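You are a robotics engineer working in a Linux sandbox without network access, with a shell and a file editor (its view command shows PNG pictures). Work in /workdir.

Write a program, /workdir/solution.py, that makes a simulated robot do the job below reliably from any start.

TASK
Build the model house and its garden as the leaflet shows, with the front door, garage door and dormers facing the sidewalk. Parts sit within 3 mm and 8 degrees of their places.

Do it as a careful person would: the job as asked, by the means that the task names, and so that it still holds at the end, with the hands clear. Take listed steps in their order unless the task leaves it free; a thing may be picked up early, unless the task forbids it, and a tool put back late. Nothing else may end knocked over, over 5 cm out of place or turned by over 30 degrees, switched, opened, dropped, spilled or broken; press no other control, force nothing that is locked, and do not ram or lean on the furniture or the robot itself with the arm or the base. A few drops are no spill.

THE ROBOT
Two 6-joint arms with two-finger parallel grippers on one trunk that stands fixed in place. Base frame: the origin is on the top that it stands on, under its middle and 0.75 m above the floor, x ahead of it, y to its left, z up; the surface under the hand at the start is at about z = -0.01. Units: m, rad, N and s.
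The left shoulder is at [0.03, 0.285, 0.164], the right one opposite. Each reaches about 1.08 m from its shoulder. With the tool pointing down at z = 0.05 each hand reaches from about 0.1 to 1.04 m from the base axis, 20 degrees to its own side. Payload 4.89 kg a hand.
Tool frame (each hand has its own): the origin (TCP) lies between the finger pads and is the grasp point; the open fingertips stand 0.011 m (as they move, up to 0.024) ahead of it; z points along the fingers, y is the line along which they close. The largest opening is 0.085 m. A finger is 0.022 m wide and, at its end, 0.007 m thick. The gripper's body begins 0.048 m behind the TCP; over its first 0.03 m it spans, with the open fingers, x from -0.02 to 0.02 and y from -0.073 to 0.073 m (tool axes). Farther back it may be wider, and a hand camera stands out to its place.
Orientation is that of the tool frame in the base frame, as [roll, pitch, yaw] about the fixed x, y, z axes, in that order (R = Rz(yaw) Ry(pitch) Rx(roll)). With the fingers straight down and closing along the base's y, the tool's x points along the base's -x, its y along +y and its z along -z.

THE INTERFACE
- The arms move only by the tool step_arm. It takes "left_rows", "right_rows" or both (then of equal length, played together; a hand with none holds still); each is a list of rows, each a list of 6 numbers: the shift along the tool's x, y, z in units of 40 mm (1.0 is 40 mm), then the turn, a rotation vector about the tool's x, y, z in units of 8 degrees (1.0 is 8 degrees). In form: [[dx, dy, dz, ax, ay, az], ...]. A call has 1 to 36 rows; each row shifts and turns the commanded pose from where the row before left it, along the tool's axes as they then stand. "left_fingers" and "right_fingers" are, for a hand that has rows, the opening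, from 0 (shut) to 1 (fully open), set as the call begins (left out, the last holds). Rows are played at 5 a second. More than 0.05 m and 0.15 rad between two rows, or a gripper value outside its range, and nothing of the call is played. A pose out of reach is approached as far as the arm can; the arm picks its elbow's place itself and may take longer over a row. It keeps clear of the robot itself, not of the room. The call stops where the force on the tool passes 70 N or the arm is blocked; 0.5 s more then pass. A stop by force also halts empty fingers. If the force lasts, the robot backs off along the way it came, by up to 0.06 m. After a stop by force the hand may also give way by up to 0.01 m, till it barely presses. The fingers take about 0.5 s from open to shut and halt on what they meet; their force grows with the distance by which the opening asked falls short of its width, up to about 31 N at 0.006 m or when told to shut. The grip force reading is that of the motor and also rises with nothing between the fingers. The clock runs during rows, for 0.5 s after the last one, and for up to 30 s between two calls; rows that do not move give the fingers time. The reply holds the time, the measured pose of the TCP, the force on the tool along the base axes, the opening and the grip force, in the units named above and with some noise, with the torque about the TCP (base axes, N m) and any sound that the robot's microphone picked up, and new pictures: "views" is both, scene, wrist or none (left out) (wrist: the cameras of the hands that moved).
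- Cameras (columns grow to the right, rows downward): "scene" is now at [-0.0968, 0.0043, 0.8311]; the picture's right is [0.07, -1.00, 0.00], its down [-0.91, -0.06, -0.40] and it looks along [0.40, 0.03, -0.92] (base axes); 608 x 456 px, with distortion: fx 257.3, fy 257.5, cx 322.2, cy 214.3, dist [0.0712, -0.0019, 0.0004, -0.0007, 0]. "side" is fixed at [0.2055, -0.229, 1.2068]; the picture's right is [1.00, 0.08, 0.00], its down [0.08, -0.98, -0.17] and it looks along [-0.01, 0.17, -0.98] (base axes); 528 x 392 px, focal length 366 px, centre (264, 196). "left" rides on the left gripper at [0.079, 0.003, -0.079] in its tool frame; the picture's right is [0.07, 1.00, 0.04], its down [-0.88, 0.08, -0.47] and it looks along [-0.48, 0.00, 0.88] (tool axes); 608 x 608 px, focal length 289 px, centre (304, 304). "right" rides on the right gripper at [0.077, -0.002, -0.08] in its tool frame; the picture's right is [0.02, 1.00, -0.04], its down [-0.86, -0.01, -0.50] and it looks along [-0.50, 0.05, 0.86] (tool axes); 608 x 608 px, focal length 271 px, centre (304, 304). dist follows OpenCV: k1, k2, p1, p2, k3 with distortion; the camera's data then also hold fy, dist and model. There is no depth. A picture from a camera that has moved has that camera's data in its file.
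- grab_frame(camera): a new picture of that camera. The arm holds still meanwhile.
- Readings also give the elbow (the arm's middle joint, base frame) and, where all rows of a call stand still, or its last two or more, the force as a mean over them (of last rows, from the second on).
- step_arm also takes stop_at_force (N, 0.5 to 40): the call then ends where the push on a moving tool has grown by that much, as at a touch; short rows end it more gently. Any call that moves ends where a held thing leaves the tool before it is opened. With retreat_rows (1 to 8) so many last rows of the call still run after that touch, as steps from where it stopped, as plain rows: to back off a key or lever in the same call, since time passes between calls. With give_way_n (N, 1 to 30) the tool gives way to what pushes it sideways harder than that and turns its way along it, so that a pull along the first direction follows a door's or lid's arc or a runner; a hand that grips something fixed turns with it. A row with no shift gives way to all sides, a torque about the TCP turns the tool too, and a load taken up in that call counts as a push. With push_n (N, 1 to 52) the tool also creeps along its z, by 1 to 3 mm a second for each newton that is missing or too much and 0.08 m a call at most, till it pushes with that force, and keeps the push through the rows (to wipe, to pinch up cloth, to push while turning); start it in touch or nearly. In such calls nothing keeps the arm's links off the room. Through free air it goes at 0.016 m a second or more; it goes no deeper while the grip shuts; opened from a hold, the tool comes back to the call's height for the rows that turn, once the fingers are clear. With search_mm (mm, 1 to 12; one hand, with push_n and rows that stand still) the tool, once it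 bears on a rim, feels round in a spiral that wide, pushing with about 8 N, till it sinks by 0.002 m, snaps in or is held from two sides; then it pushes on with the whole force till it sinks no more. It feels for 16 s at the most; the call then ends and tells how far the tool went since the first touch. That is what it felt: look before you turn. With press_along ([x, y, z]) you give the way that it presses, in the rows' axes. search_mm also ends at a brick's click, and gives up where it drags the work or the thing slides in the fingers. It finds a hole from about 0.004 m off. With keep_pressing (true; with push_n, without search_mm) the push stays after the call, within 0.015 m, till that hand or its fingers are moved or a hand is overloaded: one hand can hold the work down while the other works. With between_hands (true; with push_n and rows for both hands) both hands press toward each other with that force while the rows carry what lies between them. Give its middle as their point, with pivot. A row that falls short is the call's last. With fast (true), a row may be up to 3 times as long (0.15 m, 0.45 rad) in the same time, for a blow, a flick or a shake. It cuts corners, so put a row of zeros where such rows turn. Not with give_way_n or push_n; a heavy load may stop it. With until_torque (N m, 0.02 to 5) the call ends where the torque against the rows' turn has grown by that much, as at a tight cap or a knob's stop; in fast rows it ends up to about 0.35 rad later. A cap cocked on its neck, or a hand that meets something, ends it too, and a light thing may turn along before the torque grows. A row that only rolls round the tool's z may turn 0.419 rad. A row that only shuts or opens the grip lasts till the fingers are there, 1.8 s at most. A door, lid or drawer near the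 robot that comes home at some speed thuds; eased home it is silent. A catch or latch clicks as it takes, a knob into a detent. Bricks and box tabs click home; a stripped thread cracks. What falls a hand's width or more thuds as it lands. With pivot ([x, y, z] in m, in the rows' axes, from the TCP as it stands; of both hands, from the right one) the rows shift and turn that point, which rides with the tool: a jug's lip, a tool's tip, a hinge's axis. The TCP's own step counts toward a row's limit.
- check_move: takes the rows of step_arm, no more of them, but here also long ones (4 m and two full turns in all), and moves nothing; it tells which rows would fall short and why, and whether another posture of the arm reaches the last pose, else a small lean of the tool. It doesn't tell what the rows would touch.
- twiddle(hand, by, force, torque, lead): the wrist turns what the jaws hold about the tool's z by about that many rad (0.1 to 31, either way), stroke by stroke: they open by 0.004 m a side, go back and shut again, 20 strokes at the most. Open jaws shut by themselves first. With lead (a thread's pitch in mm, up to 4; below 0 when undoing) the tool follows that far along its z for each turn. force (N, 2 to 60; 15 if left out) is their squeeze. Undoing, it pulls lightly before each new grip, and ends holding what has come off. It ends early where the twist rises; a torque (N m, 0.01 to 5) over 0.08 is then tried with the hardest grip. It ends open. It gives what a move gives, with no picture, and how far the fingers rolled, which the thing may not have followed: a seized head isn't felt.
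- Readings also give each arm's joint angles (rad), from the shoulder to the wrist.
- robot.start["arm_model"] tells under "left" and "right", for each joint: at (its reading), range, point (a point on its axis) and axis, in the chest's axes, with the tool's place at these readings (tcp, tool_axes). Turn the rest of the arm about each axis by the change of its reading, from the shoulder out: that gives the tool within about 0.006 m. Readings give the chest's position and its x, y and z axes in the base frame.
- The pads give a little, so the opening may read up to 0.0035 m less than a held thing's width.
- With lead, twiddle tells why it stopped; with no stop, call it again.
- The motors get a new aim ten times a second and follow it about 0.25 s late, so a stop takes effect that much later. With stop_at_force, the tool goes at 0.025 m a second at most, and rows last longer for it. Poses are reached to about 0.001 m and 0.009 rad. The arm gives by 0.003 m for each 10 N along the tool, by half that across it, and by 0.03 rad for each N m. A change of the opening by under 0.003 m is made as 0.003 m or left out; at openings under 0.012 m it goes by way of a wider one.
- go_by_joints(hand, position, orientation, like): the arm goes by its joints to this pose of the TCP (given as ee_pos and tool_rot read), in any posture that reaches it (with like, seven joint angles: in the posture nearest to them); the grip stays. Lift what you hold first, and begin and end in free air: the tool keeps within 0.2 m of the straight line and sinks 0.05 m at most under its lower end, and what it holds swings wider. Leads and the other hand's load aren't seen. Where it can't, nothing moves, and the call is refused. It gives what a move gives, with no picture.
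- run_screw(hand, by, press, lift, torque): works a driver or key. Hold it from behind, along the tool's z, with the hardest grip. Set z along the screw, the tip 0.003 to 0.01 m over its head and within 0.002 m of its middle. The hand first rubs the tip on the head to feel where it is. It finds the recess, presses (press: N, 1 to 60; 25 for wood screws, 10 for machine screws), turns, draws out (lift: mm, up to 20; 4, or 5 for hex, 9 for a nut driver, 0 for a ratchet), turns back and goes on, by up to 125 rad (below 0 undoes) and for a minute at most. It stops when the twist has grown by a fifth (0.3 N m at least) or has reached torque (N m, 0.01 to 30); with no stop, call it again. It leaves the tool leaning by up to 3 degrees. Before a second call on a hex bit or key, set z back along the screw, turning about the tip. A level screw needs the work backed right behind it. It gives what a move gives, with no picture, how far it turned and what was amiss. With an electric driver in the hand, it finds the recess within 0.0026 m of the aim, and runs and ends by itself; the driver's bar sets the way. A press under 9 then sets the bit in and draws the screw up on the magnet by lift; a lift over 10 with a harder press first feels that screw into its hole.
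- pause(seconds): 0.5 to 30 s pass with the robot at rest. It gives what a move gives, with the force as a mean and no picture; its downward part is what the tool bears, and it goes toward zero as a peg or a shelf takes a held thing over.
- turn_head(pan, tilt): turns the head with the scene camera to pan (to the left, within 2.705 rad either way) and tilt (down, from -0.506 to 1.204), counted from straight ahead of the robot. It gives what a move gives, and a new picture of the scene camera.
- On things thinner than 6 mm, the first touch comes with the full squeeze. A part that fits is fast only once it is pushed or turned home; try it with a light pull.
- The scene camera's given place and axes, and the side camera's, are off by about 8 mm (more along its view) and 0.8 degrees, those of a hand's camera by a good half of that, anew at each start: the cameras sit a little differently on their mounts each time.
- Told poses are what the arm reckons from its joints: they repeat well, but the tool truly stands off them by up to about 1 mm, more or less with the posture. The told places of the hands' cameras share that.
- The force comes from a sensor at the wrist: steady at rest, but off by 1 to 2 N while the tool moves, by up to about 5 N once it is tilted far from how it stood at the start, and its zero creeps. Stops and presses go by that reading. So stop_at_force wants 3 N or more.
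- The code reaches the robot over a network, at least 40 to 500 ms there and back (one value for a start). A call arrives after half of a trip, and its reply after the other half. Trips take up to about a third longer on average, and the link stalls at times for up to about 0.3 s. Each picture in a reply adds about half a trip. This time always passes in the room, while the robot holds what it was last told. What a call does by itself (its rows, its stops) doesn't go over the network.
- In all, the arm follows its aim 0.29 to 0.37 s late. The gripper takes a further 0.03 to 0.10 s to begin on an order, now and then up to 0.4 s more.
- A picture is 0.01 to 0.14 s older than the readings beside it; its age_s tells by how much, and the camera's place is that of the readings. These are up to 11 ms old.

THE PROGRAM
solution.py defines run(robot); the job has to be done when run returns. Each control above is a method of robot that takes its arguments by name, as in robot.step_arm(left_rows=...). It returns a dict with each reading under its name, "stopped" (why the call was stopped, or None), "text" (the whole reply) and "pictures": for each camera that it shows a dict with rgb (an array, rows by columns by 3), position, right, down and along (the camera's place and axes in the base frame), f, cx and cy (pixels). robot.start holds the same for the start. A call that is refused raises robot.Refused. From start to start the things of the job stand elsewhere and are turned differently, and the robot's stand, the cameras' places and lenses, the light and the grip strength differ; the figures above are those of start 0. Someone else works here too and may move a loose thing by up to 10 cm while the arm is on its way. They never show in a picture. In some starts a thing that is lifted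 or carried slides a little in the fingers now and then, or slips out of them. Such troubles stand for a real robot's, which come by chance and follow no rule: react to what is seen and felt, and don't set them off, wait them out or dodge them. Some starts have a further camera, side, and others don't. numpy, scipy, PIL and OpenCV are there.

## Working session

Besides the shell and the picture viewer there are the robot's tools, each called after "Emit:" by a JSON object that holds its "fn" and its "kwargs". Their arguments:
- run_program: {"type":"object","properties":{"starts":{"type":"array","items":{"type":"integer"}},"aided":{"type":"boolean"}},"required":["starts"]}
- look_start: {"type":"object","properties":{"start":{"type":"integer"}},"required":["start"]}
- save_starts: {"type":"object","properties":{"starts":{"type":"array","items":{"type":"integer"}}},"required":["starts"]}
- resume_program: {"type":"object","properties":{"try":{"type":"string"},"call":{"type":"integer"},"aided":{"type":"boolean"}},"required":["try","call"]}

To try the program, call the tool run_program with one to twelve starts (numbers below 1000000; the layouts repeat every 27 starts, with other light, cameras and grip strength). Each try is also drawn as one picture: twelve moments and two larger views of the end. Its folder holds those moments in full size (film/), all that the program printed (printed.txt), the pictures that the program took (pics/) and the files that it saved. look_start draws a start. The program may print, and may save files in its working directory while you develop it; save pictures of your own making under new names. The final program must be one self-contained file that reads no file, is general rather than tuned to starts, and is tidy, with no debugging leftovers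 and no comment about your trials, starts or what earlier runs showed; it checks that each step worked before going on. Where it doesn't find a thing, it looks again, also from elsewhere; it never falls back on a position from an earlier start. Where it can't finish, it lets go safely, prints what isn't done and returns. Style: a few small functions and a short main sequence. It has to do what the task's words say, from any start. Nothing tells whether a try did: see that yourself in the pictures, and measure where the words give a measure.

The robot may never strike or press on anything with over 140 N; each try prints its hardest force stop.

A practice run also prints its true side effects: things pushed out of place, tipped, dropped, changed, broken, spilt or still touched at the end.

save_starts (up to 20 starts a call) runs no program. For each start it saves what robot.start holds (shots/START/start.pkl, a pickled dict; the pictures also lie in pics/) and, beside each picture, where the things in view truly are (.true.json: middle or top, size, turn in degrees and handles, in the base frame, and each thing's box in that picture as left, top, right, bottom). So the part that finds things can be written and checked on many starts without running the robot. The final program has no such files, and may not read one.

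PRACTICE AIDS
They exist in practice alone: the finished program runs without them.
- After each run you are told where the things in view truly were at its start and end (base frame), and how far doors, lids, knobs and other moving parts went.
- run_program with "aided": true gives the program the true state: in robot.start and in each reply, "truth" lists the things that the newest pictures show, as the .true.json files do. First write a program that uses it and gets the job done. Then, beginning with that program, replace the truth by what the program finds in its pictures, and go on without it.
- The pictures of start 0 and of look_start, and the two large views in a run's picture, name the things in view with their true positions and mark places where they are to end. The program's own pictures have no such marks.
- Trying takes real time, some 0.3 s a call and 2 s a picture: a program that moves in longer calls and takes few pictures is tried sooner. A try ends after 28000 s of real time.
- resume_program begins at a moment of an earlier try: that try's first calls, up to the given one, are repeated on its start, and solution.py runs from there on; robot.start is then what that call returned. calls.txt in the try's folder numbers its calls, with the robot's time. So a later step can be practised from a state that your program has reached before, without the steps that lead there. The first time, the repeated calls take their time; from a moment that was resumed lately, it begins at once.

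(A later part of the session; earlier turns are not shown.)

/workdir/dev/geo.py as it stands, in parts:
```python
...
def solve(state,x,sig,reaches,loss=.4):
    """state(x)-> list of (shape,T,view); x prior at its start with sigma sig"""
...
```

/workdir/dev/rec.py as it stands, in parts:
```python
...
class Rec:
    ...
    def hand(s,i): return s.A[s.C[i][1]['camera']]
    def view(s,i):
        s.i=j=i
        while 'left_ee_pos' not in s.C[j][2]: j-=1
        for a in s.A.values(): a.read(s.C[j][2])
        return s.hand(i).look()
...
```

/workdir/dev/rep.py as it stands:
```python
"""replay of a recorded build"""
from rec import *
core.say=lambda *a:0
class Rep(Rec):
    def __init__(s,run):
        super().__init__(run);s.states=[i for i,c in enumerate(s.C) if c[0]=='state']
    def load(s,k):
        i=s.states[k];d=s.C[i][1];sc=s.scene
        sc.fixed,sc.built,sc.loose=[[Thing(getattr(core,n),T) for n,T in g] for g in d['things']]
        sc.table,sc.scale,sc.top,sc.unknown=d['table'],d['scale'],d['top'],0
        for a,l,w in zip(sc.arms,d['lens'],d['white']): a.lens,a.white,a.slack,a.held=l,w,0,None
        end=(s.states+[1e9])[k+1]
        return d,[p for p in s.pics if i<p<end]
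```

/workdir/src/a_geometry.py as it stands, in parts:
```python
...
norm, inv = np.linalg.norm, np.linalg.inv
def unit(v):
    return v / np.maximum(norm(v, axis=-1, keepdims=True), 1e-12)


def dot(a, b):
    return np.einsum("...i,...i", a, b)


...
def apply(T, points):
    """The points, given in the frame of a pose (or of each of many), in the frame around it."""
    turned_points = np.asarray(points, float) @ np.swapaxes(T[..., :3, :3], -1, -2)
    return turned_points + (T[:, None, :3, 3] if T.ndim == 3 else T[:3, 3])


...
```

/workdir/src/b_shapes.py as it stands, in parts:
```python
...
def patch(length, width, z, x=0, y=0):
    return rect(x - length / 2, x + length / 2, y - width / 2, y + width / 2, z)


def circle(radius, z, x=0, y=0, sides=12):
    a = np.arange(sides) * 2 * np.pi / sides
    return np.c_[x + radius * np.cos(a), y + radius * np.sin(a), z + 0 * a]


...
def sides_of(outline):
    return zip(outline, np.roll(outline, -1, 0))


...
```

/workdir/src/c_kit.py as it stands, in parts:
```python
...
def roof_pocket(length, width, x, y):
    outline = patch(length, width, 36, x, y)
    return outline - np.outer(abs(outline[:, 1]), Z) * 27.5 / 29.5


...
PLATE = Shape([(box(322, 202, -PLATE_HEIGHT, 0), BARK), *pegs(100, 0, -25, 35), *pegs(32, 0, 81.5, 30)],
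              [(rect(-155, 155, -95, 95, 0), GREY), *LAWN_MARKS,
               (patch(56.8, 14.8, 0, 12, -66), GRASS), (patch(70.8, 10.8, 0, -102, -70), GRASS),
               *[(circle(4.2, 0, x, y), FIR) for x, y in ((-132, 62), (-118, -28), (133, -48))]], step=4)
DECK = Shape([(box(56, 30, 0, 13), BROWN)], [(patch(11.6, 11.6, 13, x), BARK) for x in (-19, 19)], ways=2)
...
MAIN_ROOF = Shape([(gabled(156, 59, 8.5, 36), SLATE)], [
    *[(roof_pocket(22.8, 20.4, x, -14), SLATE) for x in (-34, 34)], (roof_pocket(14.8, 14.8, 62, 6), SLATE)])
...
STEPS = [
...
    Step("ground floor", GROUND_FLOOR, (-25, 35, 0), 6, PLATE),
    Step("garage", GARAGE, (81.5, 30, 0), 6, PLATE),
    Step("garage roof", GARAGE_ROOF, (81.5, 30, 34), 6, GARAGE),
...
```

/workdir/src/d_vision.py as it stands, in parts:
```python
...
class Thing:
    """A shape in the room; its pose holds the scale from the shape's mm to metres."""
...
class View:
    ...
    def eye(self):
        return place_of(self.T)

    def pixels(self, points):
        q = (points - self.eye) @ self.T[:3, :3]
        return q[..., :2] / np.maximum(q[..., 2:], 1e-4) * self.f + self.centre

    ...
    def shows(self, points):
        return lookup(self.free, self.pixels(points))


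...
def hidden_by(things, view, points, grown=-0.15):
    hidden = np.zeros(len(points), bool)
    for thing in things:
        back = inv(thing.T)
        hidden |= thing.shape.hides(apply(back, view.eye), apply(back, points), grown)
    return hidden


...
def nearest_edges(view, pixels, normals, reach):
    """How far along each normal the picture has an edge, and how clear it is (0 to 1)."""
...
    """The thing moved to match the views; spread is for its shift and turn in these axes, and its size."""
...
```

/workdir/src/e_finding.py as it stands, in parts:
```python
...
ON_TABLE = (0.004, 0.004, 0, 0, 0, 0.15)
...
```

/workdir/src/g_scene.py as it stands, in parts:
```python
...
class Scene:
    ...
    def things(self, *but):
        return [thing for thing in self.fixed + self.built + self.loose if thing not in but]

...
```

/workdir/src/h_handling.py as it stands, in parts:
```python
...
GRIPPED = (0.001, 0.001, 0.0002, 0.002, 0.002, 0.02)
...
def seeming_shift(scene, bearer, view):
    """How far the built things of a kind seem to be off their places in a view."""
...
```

```bash
cd /workdir/dev
cat > q.py <<'E'
from rep import *
marks={'deck':(PLATE,lambda a,b,x,y:patch(56.8+a,30.8+b,0,-40+x,-8+y),0),'hedge':(PLATE,lambda a,b,x,y:patch(56.8+a,14.8+b,0,12+x,-66+y),12),'fence':(PLATE,lambda a,b,x,y:patch(70.8+a,10.8+b,0,-102+x,-70+y),13),
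 'cyp':(PLATE,lambda a,b,x,y:circle(4.2+a/2,0,-132+x,62+y),14),'t1':(PLATE,lambda a,b,x,y:circle(4.2+a/2,0,-118+x,-28+y),15),'t2':(PLATE,lambda a,b,x,y:circle(4.2+a/2,0,133+x,-48+y),16),
 'colL':(DECK,lambda a,b,x,y:patch(11.6+a,11.6+b,13,-19+x,y),4),'colR':(DECK,lambda a,b,x,y:patch(11.6+a,11.6+b,13,19+x,y),4),
 'chim':(MAIN_ROOF,lambda a,b,x,y:roof_pocket(14.8+a,14.8+b,62+x,6+y),9),'dL':(MAIN_ROOF,lambda a,b,x,y:roof_pocket(22.8+a,20.4+b,-34+x,-14+y),10),'dR':(MAIN_ROOF,lambda a,b,x,y:roof_pocket(22.8+a,20.4+b,34+x,-14+y),11)}
for i,(x0,y0) in enumerate(((-75,35),(25,35),(65.5,30),(97.5,30))): marks['peg%d'%i]=(PLATE,lambda a,b,x,y,x0=x0,y0=y0:circle(3.9+a/2,5.7,x0+x,y0+y),1+i//2)
np.set_printoptions(precision=2);R={}
for run in('009_start5','009_start8','009_start26'):
    r=Rep(run);O={m:[] for m in marks};B={}
    for k in range(len(r.states)-(run!='009_start5')):
        d,P=r.load(k);sc=r.scene;st=STEPS[k];t=Thing(st.shape,d['part'])
        v0=r.view(P[0]);t0=fitted(t,[v0],ON_TABLE);v1=r.view(P[1]);t=fitted(t0,[v1],GRIPPED);a=r.hand(P[1]);hold=inv(a.T)@t.T
        for m,(s,f,last) in marks.items():
            if s is st.shape: O[m]+=[(v0,t0.T,[]),(v1,t.T,[])]
        v=r.view(P[2]);t=Thing(t.shape,a.T@hold);sc.loose=[t]
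        for m,(s,f,last) in marks.items():
            b=[x for x in sc.built if x.shape is s]
            if b and k<=last: O[m].append((v,seeming_shift(sc,s,v)@b[0].T,sc.things()))
    for m,(s,f,last) in marks.items():
        x=np.zeros(4);pts=lambda x:np.vstack([np.linspace(p,q,7)[1:-1] for p,q in sides_of(f(*x))]);al=np.vstack([[unit(q-p)]*5 for p,q in sides_of(f(*x))])
        for it in range(4):
            J=[];G=[];W=[]
            for v,T,oth in O[m]:
                P3=apply(T,pts(x));ok=v.shows(P3)&~hidden_by(oth,v,P3)
                px=v.pixels(P3)[ok];n=unit(v.pixels(apply(T,pts(x)+.1*al))[ok]-px)[:,::-1]*(-1,1);g,w=nearest_edges(v,px,n,2.5)
                J.append(np.stack([dot(v.pixels(apply(T,pts(x+.01*e)))[ok]-px,n)*100 for e in np.eye(4)],1));G.append(g);W.append(w/(1+g*g)**2)
            J,G,W=np.vstack(J),np.concatenate(G),np.concatenate(W);x+=np.linalg.solve(J.T*W@J+np.eye(4),J.T*W@G)
        R.setdefault(m,[]).append(x)
for m,x in R.items(): print(m.ljust(6),*x)
E
python3 q.py
```

```text
deck   [-0.05 -0.   -0.1  -0.  ] [-0.03  0.    0.07 -0.  ] [-0.04  0.    0.07  0.  ]
hedge  [-0.08 -0.07  0.03  0.03] [-0.1  -0.05  0.05  0.08] [-0.07 -0.09  0.05  0.09]
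fence  [-0.24 -0.19 -0.14 -0.04] [-0.1  -0.13 -0.1   0.04] [-0.06 -0.15 -0.11  0.03]
cyp    [-0.36  0.   -0.16  0.14] [-0.04  0.   -0.14  0.26] [ 0.07  0.   -0.12  0.28]
t1     [-0.25  0.   -0.11  0.03] [-0.19  0.   -0.14  0.08] [-0.08  0.   -0.14  0.09]
t2     [-0.19  0.    0.24  0.06] [-0.3   0.    0.22  0.03] [-0.17  0.    0.2   0.08]
colL   [-0.3  -0.17  0.01 -0.02] [-0.25 -0.14 -0.18 -0.01] [-0.2  -0.29 -0.14  0.06]
colR   [-0.27 -0.33  0.05 -0.09] [-0.2  -0.21  0.02 -0.06] [-0.12 -0.2   0.03 -0.05]
chim   [ 0.04 -0.05 -0.23  0.06] [-0.28 -0.11  1.63  0.06] [-0.11 -0.27  1.63  0.12]
dL     [-0.18  0.17 -0.05 -0.56] [-0.05  0.3  -0.33 -0.58] [-0.06  0.28 -0.31 -0.53]
dR     [-0.11  0.49  0.06 -0.45] [-0.3   0.49  0.02 -0.56] [-0.03  0.43  0.02 -0.53]
peg0   [0. 0. 0. 0.] [ 0.35  0.   -0.43 -0.22] [ 0.31  0.   -0.35 -0.29]
peg1   [ 0.38  0.    0.18 -0.43] [0. 0. 0. 0.] [0. 0. 0. 0.]
peg2   [ 0.31  0.   -0.21 -0.3 ] [-0.67  0.   -0.33  0.69] [ 0.37  0.   -0.07  0.24]
peg3   [ 0.3   0.   -0.46 -0.33] [0. 0. 0. 0.] [0. 0. 0. 0.]
```

```bash
cd /workdir; wc -l src/*.py dev/*.py
```

```text
   75 src/a_geometry.py
  122 src/b_shapes.py
  110 src/c_kit.py
  174 src/d_vision.py
  139 src/e_finding.py
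  188 src/f_robot.py
  213 src/g_scene.py
  173 src/h_handling.py
    3 dev/build.py
   12 dev/cal0.py
   30 dev/cal16.py
   18 dev/cal2.py
    2 dev/core.py
   56 dev/explore_base.py
   18 dev/fake.py
   41 dev/geo.py
   29 dev/kinerr.py
   16 dev/leaf.py
   50 dev/lim.py
   53 dev/parts.py
    7 dev/pegs.py
   18 dev/plans.py
   36 dev/plate.py
   29 dev/q.py
    6 dev/q2.py
   39 dev/rec.py
   13 dev/rep.py
   11 dev/sizes.py
    2 dev/sub.py
   23 dev/t_depth.py
   20 dev/t_log.py
   24 dev/t_search.py
    9 dev/t_survey.py
   17 dev/tab.py
   11 dev/tl.py
   28 dev/util.py
 1815 total
```

```bash
cd /workdir; cat src/a_geometry.py src/b_shapes.py src/c_kit.py
```

```text
"""Builds the model house and its garden, step by step as in the leaflet."""
from collections import Counter
from dataclasses import dataclass, replace
from functools import cache
from itertools import pairwise, product

import cv2
import numpy as np
from scipy import ndimage
from scipy.spatial import ConvexHull, KDTree
from scipy.spatial.transform import Rotation


class Setback(Exception):
    """A move or a check didn't turn out as it should."""


# ------------------------------------------------------------------ geometry

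X, Y, Z = np.eye(3)
DEG = np.pi / 180
DOWN = np.diag([-1.0, 1.0, -1.0])
norm, inv = np.linalg.norm, np.linalg.inv


def unit(v):
    return v / np.maximum(norm(v, axis=-1, keepdims=True), 1e-12)


def dot(a, b):
    return np.einsum("...i,...i", a, b)


def pose(place=(0, 0, 0), axes=np.eye(3)):
    """A 4 x 4 pose, or one for each of many places."""
    T = np.zeros(np.shape(place)[:-1] + (4, 4))
    T[..., :3, :3], T[..., :3, 3], T[..., 3, 3] = axes, place, 1
    return T


def place_of(T):
    return T[..., :3, 3]


def axes_of(T):
    """The rotation of a pose that may also hold a scale."""
    return unit(T[..., :3, :3])


def turn(vector):
    return Rotation.from_rotvec(vector).as_matrix()


def turn_of(T):
    return Rotation.from_matrix(axes_of(T)).as_rotvec()


def heading(angle):
    return np.stack([np.cos(angle), np.sin(angle), 0 * angle], -1)


def apply(T, points):
    """The points, given in the frame of a pose (or of each of many), in the frame around it."""
    turned_points = np.asarray(points, float) @ np.swapaxes(T[..., :3, :3], -1, -2)
    return turned_points + (T[:, None, :3, 3] if T.ndim == 3 else T[:3, 3])


def raised(T, height):
    return pose(np.multiply.outer(height, Z)) @ T


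def nudge(step, about=(0, 0, 0)):
    """The motion that turns by step[3:6] about a point and shifts by step[:3]."""
    R = turn(step[3:6])
    return pose(step[:3] + (about - R @ about), R)


# -------------------------------------------------- shapes, in the kit's own mm


def rect(x0, x1, y0, y1, z):
    return np.array([(x0, y0, z), (x1, y0, z), (x1, y1, z), (x0, y1, z)], float)


def patch(length, width, z, x=0, y=0):
    return rect(x - length / 2, x + length / 2, y - width / 2, y + width / 2, z)


def circle(radius, z, x=0, y=0, sides=12):
    a = np.arange(sides) * 2 * np.pi / sides
    return np.c_[x + radius * np.cos(a), y + radius * np.sin(a), z + 0 * a]


def box(length, width, z0, z1, x=0, y=0):
    return np.array([patch(length, width, z, x, y) for z in (z0, z1)])


def turned(profile, x=0, y=0, sides=24):
    return np.array([circle(radius, z, x, y, sides) for radius, z in profile])


def gabled(length, width, eaves, ridge):
    """A block under a pitched roof whose ridge runs along x."""
    w = width / 2
    section = [(-w, 0), (w, 0), (w, eaves), (0, ridge), (-w, eaves)]
    return np.array([[(x, y, z) for y, z in section] for x in (-length / 2, length / 2)])


def crosswise(points):
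    return points @ turn(90 * DEG * Z).T


def panel(x, width, z0, z1, y):
    """The outline of a door or window in the front (y < 0) or back wall."""
    outline = rect(x - width / 2, x + width / 2, z0, z1, y)[:, [0, 2, 1]]
    return outline if y < 0 else outline[::-1]


def normal_of(outline):
    return unit(np.cross(outline, np.roll(outline, -1, 0)).sum(0))


def faces_of(rings):
    """The faces of a convex solid given as a stack of rings, as lists of corner numbers."""
    k = np.arange(rings[..., 0].size).reshape(rings.shape[:2])
    n = np.roll(k, -1, 1)
    return [k[0, ::-1], k[-1], *np.stack([k[:-1], n[:-1], n[1:], k[1:]], -1).reshape(-1, 4)]


def spaced(a, b, step):
    count = int(norm(b - a) / step + 0.437) or 1
    return a + (np.arange(count)[:, None] + 0.5) / count * (b - a)


def sides_of(outline):
    return zip(outline, np.roll(outline, -1, 0))


def spread_over(face, step):
    middle, rows = face.mean(0), []
    for a, b in sides_of(face - middle):
        count = int(norm(np.cross(a, unit(b - a))) / step) + 1
        rows += [spaced(t * a, t * b, step) for t in (np.arange(count) + 0.5) / count]
    return middle + np.vstack(rows)


def within(outline, points):
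    normal, a = normal_of(outline), outline - points[:, None]
    b = np.roll(a, -1, 1)
    return (abs(a[:, 0] @ normal) < 0.2) & (np.arctan2(np.cross(a, b) @ normal, dot(a, b)).sum(1) > 3)


class Shape:
    """Coloured convex solids with marks drawn on them, and points along their edges and on their skin."""

    def __init__(self, solids, marks=(), step=2.5, ways=1):
        self.turns = np.array([pose(axes=turn(k * 360 * DEG / ways * Z)) for k in range(ways)])
        self.solids, self.planes, edges, skin = [], [], [], []
        for rings, colour in solids:
            corners, faces = rings.reshape(-1, 3), faces_of(rings)
            normals = np.array([normal_of(corners[f]) for f in faces])
            self.planes.append((normals, (normals @ corners.T).max(1)))
            beside = {ends: n for f, n in zip(faces, normals) for ends in sides_of(f)}
            edges += [(corners[a], corners[b], n, beside[b, a]) for (a, b), n in beside.items() if a < b]
            self.solids.append(np.vstack([corners, *(spaced(corners[a], corners[b], 10) for a, b in beside if a < b)]))
            skin += [(p, n, colour) for f, n in zip(faces, normals) for p in spread_over(corners[f], step)]
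        self.skin, self.outward, self.colours = np.transpose(skin, (1, 0, 2))
        for outline, colour in marks:
            edges += [(a, b, *[normal_of(outline)] * 2) for a, b in sides_of(outline)]
            self.colours[within(outline, self.skin)] = colour
        samples = [(p, unit(b - a), n, m) for a, b, n, m in edges for p in spaced(a, b, step)]
        self.edges, self.along, self.left, self.right = np.transpose(samples, (1, 0, 2))
        bend = dot(self.left, self.right)
        self.sharp = (bend < 0.72) | (bend > 1 - 1e-9)
        self.points = np.vstack([self.edges, self.skin])
        self.corners = np.vstack([rings.reshape(-1, 3) for rings, _ in solids])
        self.middle = (self.corners.min(0) + self.corners.max(0)) / 2
        self.radius = norm(self.corners - self.middle, axis=1).max()

    def hides(self, eye, points, grown=-0.15):
        """Which of the points this shape covers, as seen from the eye."""
        hidden = np.zeros(len(points), bool)
        close = norm(np.cross(self.middle - eye, unit(points - eye)), axis=1) < self.radius + max(grown, 0)
        if close.any():
            for normals, offsets in self.planes:
                speed = (points[close] - eye) @ normals.T + 1e-12
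                share = (offsets + grown - normals @ eye) / speed
                enters = np.where(speed < 0, share, 0).max(1, initial=0)
                hidden[close] |= enters < np.where(speed > 0, share, 1).min(1, initial=1)
        return hidden

    def edges_from(self, eye):
        """The numbers of the edge points that show as an outline or a crease from the eye."""
        sight = unit(eye - self.edges)
        a, b = dot(sight, self.left), dot(sight, self.right)
        shown = np.flatnonzero((a * b < 0) | (self.sharp & (np.minimum(a, b) > 0.15)))
        return shown[~self.hides(eye, self.edges[shown])]


# ------------------------------------------------------------------- the kit
# A part's x runs to the right and its y away from the sidewalk; z = 0 is its underside.
# Colours are shares of the table's colour.

WHITE, SHADED, GREY, SLATE = (1.1, 1.1, 1.1), (0.8, 0.8, 0.8), (0.85, 0.87, 0.9), (0.33, 0.34, 0.36)
BRICK, CLAY, BROWN = (0.72, 0.5, 0.43), (0.76, 0.62, 0.55), (0.68, 0.52, 0.4)
CREAM, WOOD, BARK = (1.05, 0.96, 0.77), (0.95, 0.77, 0.55), (0.32, 0.25, 0.21)
GRASS, LEAF, FIR, PANE = (0.45, 0.62, 0.33), (0.36, 0.52, 0.28), (0.26, 0.38, 0.3), (0.6, 0.62, 0.63)
PLATE_HEIGHT, TABLE_SHADE, ROUND = 18, 180, 24


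def pegs(apart, z, x=0, y=0):
    return [(turned([(3.9, z), (3.9, z + 5.7)], x + side * apart / 2, y, 12), BROWN) for side in (-1, 1)]


def storey(length, height, pegs_apart, colour, panels, ways=1):
    return Shape([(box(length, 54, 0, height), colour), *pegs(pegs_apart, height)],
                 [(patch(length - 0.1, 53.9, height), CREAM), *panels], ways=ways)


def tree(crown, colour):
    trunk = turned([(3.9, 0), (3.9, crown[0][1])], sides=12)
    return Shape([(turned(crown), colour), (trunk, BARK)], ways=ROUND)


def roof_pocket(length, width, x, y):
    outline = patch(length, width, 36, x, y)
    return outline - np.outer(abs(outline[:, 1]), Z) * 27.5 / 29.5


def leaning(*outline):
    return np.array(outline) @ [X, turn(-30 * DEG * X) @ Z]


LAWNS = [[(-155, -83), (-48, -83), (-48, -23.8), (-68.4, -23.8), (-68.4, 8), (-100, 8), (-100, 62),
          (50, 62), (50, 57), (111.5, 57), (111.5, 3), (107.5, 3), (107.5, -83), (155, -83), (155, 95),
          (-155, 95)],
         [(-32, -83), (55.5, -83), (55.5, 3), (51.5, 3), (51.5, 8), (-11.6, 8), (-11.6, -23.8), (-32, -23.8)]]
LAWN_MARKS = [(np.array(lawn) @ [X, Y], GRASS) for lawn in LAWNS]
LAWN = Shape([(box(310, 178, -0.1, 0, 0, 6), GRASS)], LAWN_MARKS, step=6)
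PLATE = Shape([(box(322, 202, -PLATE_HEIGHT, 0), BARK), *pegs(100, 0, -25, 35), *pegs(32, 0, 81.5, 30)],
              [(rect(-155, 155, -95, 95, 0), GREY), *LAWN_MARKS,
               (patch(56.8, 14.8, 0, 12, -66), GRASS), (patch(70.8, 10.8, 0, -102, -70), GRASS),
               *[(circle(4.2, 0, x, y), FIR) for x, y in ((-132, 62), (-118, -28), (133, -48))]], step=4)

DECK = Shape([(box(56, 30, 0, 13), BROWN)], [(patch(11.6, 11.6, 13, x), BARK) for x in (-19, 19)], ways=2)
GROUND_FLOOR = storey(150, 40, 76, BRICK, [
    *[(panel(x, 16, 14, 31.5, 27), PANE) for x in (-45, 0, 45)], (panel(-58, 16, 14, 31.5, -27), PANE),
    (panel(-15, 16, 9, 35, -27), PANE), (panel(43.5, 36, 14, 31.5, -27), PANE)])
UPPER_FLOOR = storey(150, 32, 124, CREAM, [
    (panel(x, 14, 9, 25, y), PANE) for x in (-56, -20, 20, 56) for y in (-27, 27)], ways=2)
GARAGE = storey(60, 34, 40, BRICK, [(panel(0, 47, 0.1, 27, -27), WHITE)])
GARAGE_ROOF = Shape([(gabled(60, 58, 8, 26), GREY)], ways=2)
PORCH_ROOF = Shape([(crosswise(gabled(30, 56, 8, 20)), GREY)], ways=2)
MAIN_ROOF = Shape([(gabled(156, 59, 8.5, 36), SLATE)], [
    *[(roof_pocket(22.8, 20.4, x, -14), SLATE) for x in (-34, 34)], (roof_pocket(14.8, 14.8, 62, 6), SLATE)])
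COLUMN = Shape([(box(10.6, 10.6, 0, 39.8), WHITE)], step=2, ways=4)
CHIMNEY = Shape([(box(13.6, 13.6, 0, 34.3), CLAY), (box(16, 16, 34.3, 37), GREY)], step=2, ways=4)
DORMER = Shape([(crosswise(gabled(20, 22, 24, 32)), GREY)],
               [(panel(0, 14, 10.7, 21, y), PANE) for y in (-10, 10)], step=2, ways=2)
HEDGE = Shape([(box(55, 13.6, 0, 20.4), LEAF)], ways=2)
FENCE = Shape([(box(70, 10, 0, 6.7), SHADED), (box(66, 2, 16, 18.5), SHADED),
               *[(box(3.8, 3.4, 6.7, 23, 6.5 * k), SHADED) for k in range(-5, 6)]], ways=2)
ROUND_TREE = tree([(7.7, 26), (15.1, 32), (18, 40), (18, 50), (14.1, 59), (5, 64)], LEAF)
CYPRESS = tree([(5.1, 22), (11, 28), (11, 47.5), (7.3, 69), (1, 86)], FIR)
RACK = Shape([(box(229.5, 69.5, 0, 15), WOOD)], step=4, ways=2)

# Things to keep clear of, in true mm: the robot's post and stands, the room around the table, the leaflet.
POST = Shape([(turned([(56, -15), (56, 50)]), SLATE), (box(105, 56, 50, 105, 20), SLATE),
              (np.array([patch(44, 44, 100, -10), patch(44, 44, 850, -150)]), SLATE)], step=5)
STAND = Shape([(box(200, 200, -15, 0), SLATE), (turned([(78, 0), (78, 100)]), SLATE)], step=5)
ROOM = Shape([(box(1600, 10, 0, 700, 0, 425), WHITE),
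              *[(box(10, 480, 0, 300, x, 190), WHITE) for x in (-700, 700)]], step=20)
LEAFLET = Shape([(np.array([rect(-210, 210, 0, 165, 0), rect(-210, 210, 152.5, 160, 264.14)]), WHITE)], [
    (leaning((84.3, 16.6), (195, 16.6), (195, 85), (84.3, 85)), LEAF),
    (leaning((-36, 44), (52, 23), (74, 58), (40, 78), (-3, 84)), LEAF),
    (leaning((-198, 218), (-137, 206), (-125, 225), (-180, 235)), LEAF)], step=6)


@dataclass
class Step:
    """A part, its seat on the plate, how deep it sinks in there, and what bears it."""
    name: str
    shape: Shape
    seat: tuple
    depth: float
    bearer: Shape


STEPS = [
    Step("porch deck", DECK, (-40, -8, -4), 4, PLATE),
    Step("ground floor", GROUND_FLOOR, (-25, 35, 0), 6, PLATE),
    Step("garage", GARAGE, (81.5, 30, 0), 6, PLATE),
    Step("garage roof", GARAGE_ROOF, (81.5, 30, 34), 6, GARAGE),
    Step("left column", COLUMN, (-59, -8, 0), 9, DECK),
    Step("right column", COLUMN, (-21, -8, 0), 9, DECK),
    Step("porch roof", PORCH_ROOF, (-40, -8, 35), 5, COLUMN),
    Step("upper floor", UPPER_FLOOR, (-25, 35, 40), 6, GROUND_FLOOR),
    Step("main roof", MAIN_ROOF, (-25, 35, 72), 6, UPPER_FLOOR),
    Step("chimney", CHIMNEY, (37, 41, 90), 18, MAIN_ROOF),
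    Step("left dormer", DORMER, (-59, 21, 76), 28, MAIN_ROOF),
    Step("right dormer", DORMER, (9, 21, 76), 28, MAIN_ROOF),
    Step("hedge", HEDGE, (12, -66, -5), 5, PLATE),
    Step("fence", FENCE, (-102, -70, -5), 5, PLATE),
    Step("cypress", CYPRESS, (-132, 62, -12), 12, PLATE),
    Step("left round tree", ROUND_TREE, (-118, -28, -12), 12, PLATE),
    Step("right round tree", ROUND_TREE, (133, -48, -12), 12, PLATE),
]
```

```bash
cd /workdir; cat src/d_vision.py src/e_finding.py
```

```text
# -------------------------------------------------------- measuring in pictures


@dataclass(eq=False)
class Thing:
    """A shape in the room; its pose holds the scale from the shape's mm to metres."""
    shape: Shape
    T: np.ndarray
    score: float = 0.0

    @property
    def middle(self):
        return apply(self.T, self.shape.middle)


@dataclass(eq=False)
class View:
    """A hand camera's picture, the camera's pose, and where the robot isn't in the way."""
    image: np.ndarray
    T: np.ndarray
    f: float
    centre: np.ndarray
    free: np.ndarray

    @property
    def eye(self):
        return place_of(self.T)

    def pixels(self, points):
        q = (points - self.eye) @ self.T[:3, :3]
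        return q[..., :2] / np.maximum(q[..., 2:], 1e-4) * self.f + self.centre

    def rays(self, pixels):
        q = (pixels - self.centre) / self.f
        return unit(np.concatenate([q, np.ones_like(q[..., :1])], -1) @ self.T[:3, :3].T)

    def shows(self, points):
        return lookup(self.free, self.pixels(points))


def some(items, count):
    return items[np.unique(np.linspace(0, len(items) - 1, min(count, len(items))).astype(int))]


def lookup(image, pixels):
    """The nearest pixels' values; those of the border for places outside."""
    u = np.clip(pixels[..., 0] + 0.5, 0, image.shape[1] - 1).astype(int)
    v = np.clip(pixels[..., 1] + 0.5, 0, image.shape[0] - 1).astype(int)
    return image[v, u]


def hidden_by(things, view, points, grown=-0.15):
    hidden = np.zeros(len(points), bool)
    for thing in things:
        back = inv(thing.T)
        hidden |= thing.shape.hides(apply(back, view.eye), apply(back, points), grown)
    return hidden


def without(view, things):
    """The view with the things blanked out."""
    free = view.free.astype(np.uint8)
    for thing in things:
        for points in thing.shape.solids:
            points = apply(thing.T, points)
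            points = points[(points - view.eye) @ view.T[:3, 2] > 0.01]
            if len(points):
                cv2.fillConvexPoly(free, cv2.convexHull(view.pixels(points).astype(np.int32)), 0)
    return replace(view, free=cv2.erode(free, None, iterations=3) > 0)


def expected_edges(shape, T, view, others=()):
    """The shape's edge points in sight: their numbers, places, pixels and normals in the picture."""
    k = shape.edges_from(apply(inv(T), view.eye))
    k = k[view.shows(apply(T, shape.edges[k]))]
    k = k[~hidden_by(others, view, apply(T, shape.edges[k]))]
    points = apply(T, shape.edges[k])
    pixels = view.pixels(points)
    along = unit(view.pixels(apply(T, shape.edges[k] + 0.1 * shape.along[k])) - pixels)
    return k, points, pixels, along[:, ::-1] * (-1, 1)


def nearest_edges(view, pixels, normals, reach):
    """How far along each normal the picture has an edge, and how clear it is (0 to 1)."""
    if not len(pixels):
        return np.zeros((2, 0))
    steps = np.arange(-reach - 1.5, reach + 1.6, 0.5)
    line = pixels[:, None] + steps[:, None] * normals[:, None]
    along = (normals[:, ::-1] * (-1, 1))[:, None]
    profile = np.mean([cv2.remap(view.image, (line + k * along).astype(np.float32), None, cv2.INTER_LINEAR,
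                                 borderMode=cv2.BORDER_REPLICATE) for k in (-1.5, 0, 1.5)], 0)
    slope = norm(profile[:, 3:] - profile[:, :-3], axis=2)
    before, middle, after = slope[:, :-2], slope[:, 1:-1], slope[:, 2:]
    offsets = steps[1:-4] + 0.75
    peaks = (middle >= before) & (middle > after)
    best = np.argmax(peaks * np.sqrt(middle) * np.exp(-0.8 * (offsets / reach) ** 2), 1)
    a, b, c, found = (v[np.arange(len(best)), best] for v in (before, middle, after, peaks))
    fine = np.clip(0.5 * (c - a) / np.maximum(2 * b - a - c, 1e-6), -0.5, 0.5)
    return offsets[best] + 0.5 * fine, found * b ** 2 / (b ** 2 + 12 ** 2)


def adjust(scene, spread, reaches):
    """Finds the numbers x for which the (shape, pose, view, others) of scene(x) match their pictures.

    They start from zero, and spread tells how far each is likely to be off."""
    x = np.zeros(len(spread))
    for reach in reaches:
        found = []
        for shape, T, view, others in scene(x * spread):
            k, _, pixels, normals = expected_edges(shape, T, view, others)
            found.append((shape.edges[k], pixels, normals, *nearest_edges(view, pixels, normals, reach)))
        slopes = np.transpose([np.concatenate([
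            dot(view.pixels(apply(T, at)) - pixels, normals) * 1e4
            for (_, T, view, _), (at, pixels, normals, *_) in zip(scene((x + 1e-4 * e) * spread), found)])
            for e in np.eye(len(x))])
        gaps, clear = (np.concatenate([f[i] for f in found]) for i in (3, 4))
        step = 0 * x
        for slack in (reach / 1.5, reach / 2, reach / 3, reach / 3):
            weighted = slopes.T * clear / (1 + ((gaps - slopes @ step) / slack) ** 2) ** 2
            step = np.linalg.solve(weighted @ slopes + np.eye(len(x)), weighted @ gaps - x)
        x += step
    return x * spread


def fitted(thing, views, spread, reaches=(4, 3, 2), others=(), axes=np.eye(3)):
    """The thing moved to match the views; spread is for its shift and turn in these axes, and its size."""
    def moved(x):
        motion = nudge(np.r_[axes @ x[:3], axes @ x[3:6]], thing.middle)
        return motion @ thing.T @ pose(axes=np.eye(3) * (1 + sum(x[6:])))

    def sights(x):
        T = moved(x)
        return [(thing.shape, T, view, others) for view in views]

    found = Thing(thing.shape, moved(adjust(sights, np.array(spread), reaches)))
    return replace(found, score=likeness(found, views, others))


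def colour_match(seen, paint):
    """How well colours agree (0 to 1), allowing for light and shade."""
    ratio = np.log((seen / TABLE_SHADE + 0.1) / (np.asarray(paint, np.float32) + 0.1))
    light = ratio @ np.full(3, 1 / 3, np.float32)
    tint = dot(ratio, ratio) - 3 * light ** 2
    return 1 / (1 + (light / 0.35) ** 2 + tint / 0.12 ** 2)


def colours_seen(thing, view, others=(), count=200):
    shape, eye = thing.shape, apply(inv(thing.T), view.eye)
    k = some(np.flatnonzero(dot(shape.outward, unit(eye - shape.skin)) > 0.25), count)
    k = k[view.shows(apply(thing.T, shape.skin[k]))]
    k = k[~hidden_by([thing, *others], view, apply(thing.T, shape.skin[k]))]
    light = 0.65 + 0.35 * np.maximum(shape.outward[k] @ axes_of(thing.T)[2], 0)
    return colour_match(lookup(view.image, view.pixels(apply(thing.T, shape.skin[k]))), shape.colours[k] * light[:, None])


def edges_seen(thing, view, others=()):
    gaps, clear = nearest_edges(view, *expected_edges(thing.shape, thing.T, view, others)[2:], 2)
    return clear / (1 + (gaps / (0.6 + 0.0004 * view.f / norm(view.eye - thing.middle))) ** 4)


def likeness(thing, views, others=()):
    """How well the thing's edges and colours show in the views (0 to 1)."""
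    edges, colours = [np.concatenate([[0] * 4, *(seen(thing, view, others) for view in views)]).mean()
                      for seen in (edges_seen, colours_seen)]
    return edges * min(1, colours / 0.5)


def in_green(view):
    """The view with nothing but the lawn's colour in it."""
    red, green, blue = np.moveaxis(view.image, -1, 0)
    lawn = np.clip((green - np.maximum(red, blue)) / (green + 15) * 6, 0, 1) * 100
    return replace(view, image=np.dstack([cv2.GaussianBlur(lawn, (0, 0), 1)] * 3))


# ------------------------------------------------------- finding things in views

BARS = heading(np.arange(6) * 30 * DEG).astype(np.float32)
ON_TABLE = (0.004, 0.004, 0, 0, 0, 0.15)
SHIFTS, TURNS = [(6.5, 0), (-6.5, 0), (3, 1), (-3, -1), (0, 3), (0, -3)], [(0, 0, 90), (0, 0, 180)]
FOUND = 0.5


def plan_view(view, origin, cell, size, sight):
    """The view laid flat on a level grid: colours, edges along the BARS and upright edges, and a weight."""
    x, y = np.meshgrid(*(np.float32(origin[i] - view.eye[i] + np.arange(2 * size[i]) * cell / 2) for i in (0, 1)),
                       indexing="ij")
    offsets = np.dstack([x, y, np.full_like(x, origin[2] - view.eye[2])])
    pixels = view.pixels(view.eye + offsets).astype(np.float32)
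    flat = cv2.remap(view.image, pixels, None, cv2.INTER_LINEAR, borderMode=cv2.BORDER_REPLICATE)
    dx, dy = (cv2.Sobel(flat, -1, *order, scale=0.25) for order in ((0, 1), (1, 0)))
    xx, xy, yy = dot(dx, dx), dot(dx, dy), dot(dy, dy)
    signs = [flat]
    for a, b in (*BARS[:, :2], np.moveaxis(unit(offsets[..., :2]), -1, 0)):
        across = np.maximum(2 * (b * b * xx - 2 * a * b * xy + a * a * yy) - xx - yy, 0)
        signs.append(cv2.dilate(cv2.blur(across / (xx + yy + 20 ** 2), (3, 3)), None))
    weight = lookup(view.free, pixels[::2, ::2]) / (1 + (norm(offsets[::2, ::2], axis=2) / sight) ** 6)
    return np.dstack([sign[::2, ::2] for sign in (*signs, np.ones_like(x))]) * weight[..., None]


def telling_points(shape, rest):
    """Some of the edge and skin points that show in most views from above."""
    eyes = apply(inv(rest), [Z, *(Z + 0.5 * heading(np.arange(5) * 72 * DEG))])
    edges = np.sort(np.concatenate([shape.edges_from(eye) for eye in eyes]))
    shown = sum(~shape.hides(eye, shape.skin) & (shape.outward @ unit(eyes[0]) > 0.1) for eye in eyes)
    return some(edges, 71), some(np.flatnonzero(shown > 2), 31)


class Layers:
    """Views laid over one another on level planes above the table; what lies in a plane is sharp there."""

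    def __init__(self, views, region, cell=0.0025, sight=0.35):
        self.origin, self.cell, self.maps = region.min(0), cell, {}
        self.size = (np.ptp(region, axis=0)[:2] / cell).astype(int) + 1
        outline = cv2.convexHull(((region - self.origin)[:, 1::-1] / cell).astype(np.int32))
        self.inside = cv2.fillConvexPoly(np.zeros(self.size, np.uint8), outline, 1)
        self.layers = np.zeros((int(0.04 / cell), *self.size, 11), np.float32)
        for view in views:
            flat, eye = plan_view(view, self.origin, cell, self.size, sight), (view.eye - self.origin) / cell
            for level, layer in enumerate(self.layers):
                grow = eye[2] / (eye[2] - 2 * level)
                warp = np.c_[np.eye(2) * grow, eye[1::-1] * (1 - grow)]
                layer += cv2.warpAffine(flat, warp, self.size[::-1], flags=cv2.WARP_INVERSE_MAP)
        self.layers /= self.layers[..., 10:] + np.float32([0.02] * 3 + [0.7] * 8)

    def sign_of(self, level, sign):
        """Where a level shows an edge of a given direction (its number) or a colour."""
        if (level, sign) not in self.maps:
            layer = self.layers[min(level, len(self.layers) - 1)]
            found = colour_match(layer[..., :3], sign) if isinstance(sign, tuple) else layer[..., 3 + sign]
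            self.maps[level, sign] = np.pad(found, 60)
        return self.maps[level, sign]

    def share(self, points, signs):
        cells = np.rint(points / self.cell / (1, 1, 2)).astype(int)
        return sum(self.sign_of(level, sign)[60 + i:, 60 + j:][:self.size[0], :self.size[1]]
                   for (i, j, level), sign in zip(cells, signs)) / len(cells)

    def agreement(self, shape, T, edges, skin):
        directions = abs(shape.along[edges] @ axes_of(T).T @ np.vstack([BARS, Z]).T).argmax(1)
        return (self.share(apply(T, shape.edges[edges]), directions)
                * self.share(apply(T, shape.skin[skin]), map(tuple, shape.colours[skin])))

    def guesses(self, shape, rest, count):
        """The likeliest places of a shape that rests on the table in a given way."""
        points = telling_points(shape, rest)
        ways = len(shape.turns) if abs(axes_of(rest)[2, 2]) > 0.99 else 1
        steps = int(min(12 + 0.005 * shape.radius / self.cell, 150) / ways) + 1
        poses = [pose(axes=turn(k * 360 * DEG / ways / steps * Z)) @ rest for k in range(steps)]
        scores = np.array([self.agreement(shape, T, *points) for T in poses])
        best = scores.max(0) * self.inside
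        peaks = np.argwhere((best == ndimage.maximum_filter(best, 9)) & (best > 0.5 * best.max()))
        self.maps.clear()
        return [Thing(shape, pose(self.origin + self.cell * np.array([i, j, 0])) @ poses[scores[:, i, j].argmax()])
                for i, j in sorted(peaks, key=lambda peak: -best[tuple(peak)])[:count]]


def best_views(views, point, count, others=()):
    views = [view for view in views if view.shows(point) and not hidden_by(others, view, point[None])[0]]
    return sorted(views, key=lambda view: norm(view.eye - point))[:count]


def checked(guess, views, others, hops=SHIFTS + TURNS, spread=ON_TABLE):
    """The guess fitted to the views, hopping on while a place or turn close by shows better."""
    def settled(thing, along=0, across=0, angle=0):
        x = thing.T[:3, 0] * (X + Y)
        hop = nudge(np.r_[along * x + across * np.cross(Z, x), angle * DEG * Z], thing.middle)
        return fitted(replace(thing, T=hop @ thing.T), views, spread, others=others)

    views = best_views(views, guess.middle, 7, others)
    best, last = settled(guess) if views else replace(guess, score=0), 0.65 * FOUND
    while best.score > last + 0.004:
        last, best = best.score, max([best, *(settled(best, *hop) for hop in hops)], key=lambda thing: thing.score)
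    return best


def overlap(a, b):
    core = apply(inv(b.T) @ a.T, 0.6 * some(a.shape.points, 300) + 0.4 * a.shape.middle)
    return any(((core @ normals.T - offsets).max(1) < 1).mean() > 0.03 for normals, offsets in b.shape.planes)


@cache
def rests(shape):
    """The poses in which a shape can rest on a level top, the upright one first."""
    hull, middle, downs = ConvexHull(shape.corners).equations, shape.skin.mean(0), [-Z]
    for *down, offset in hull:
        foot = middle - np.multiply(down, middle @ down + offset)
        if (hull @ np.r_[foot, 1]).max() < 1e-6 and (apply(shape.turns, downs) @ down).max() < 0.97:
            downs.append(down)
    poses = [pose(axes=Rotation.align_vectors(-Z, down)[0].as_matrix()) @ pose(-shape.middle) for down in downs]
    return [raised(T, -apply(T, shape.corners)[:, 2].min()) for T in poses]


def find(shapes, views, region, known, ways_to_rest):
    """Those of the shapes that show in the region, beside the things that are known."""
    layers, found = Layers([without(view, known) for view in views], region), []
    guesses = [checked(guess, views, known) for shape in dict.fromkeys(shapes)
               for rest in ways_to_rest(shape) for guess in layers.guesses(shape, rest, 6)]
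    for thing in sorted(guesses, key=lambda thing: -thing.score):
        wanted = shapes.count(thing.shape) > sum(other.shape is thing.shape for other in found)
        if wanted and thing.score > FOUND and not any(overlap(thing, other) for other in known + found):
            found.append(thing)
    return found


def find_leaflet(views, table):
    """Searches the strip behind the plate for the leaflet, whose size is its own."""
    views = best_views(views, apply(table, (70, 240, 70)), 6)
    tries = [Thing(LEAFLET, table @ pose((x, y, 0), np.eye(3) * size))
             for x in range(-80, 81, 8) for y in (180, 200, 220) for size in (0.92, 0.97, 1.02, 1.07)]
    leaflet = max(tries, key=lambda thing: np.concatenate([colours_seen(thing, view, count=500) for view in views]).mean())
    return fitted(leaflet, views, (0.01, 0.01, 0.002, 0, 0, 0.05, 0.04), (14, 10, 7, 5, 3, 2))
```

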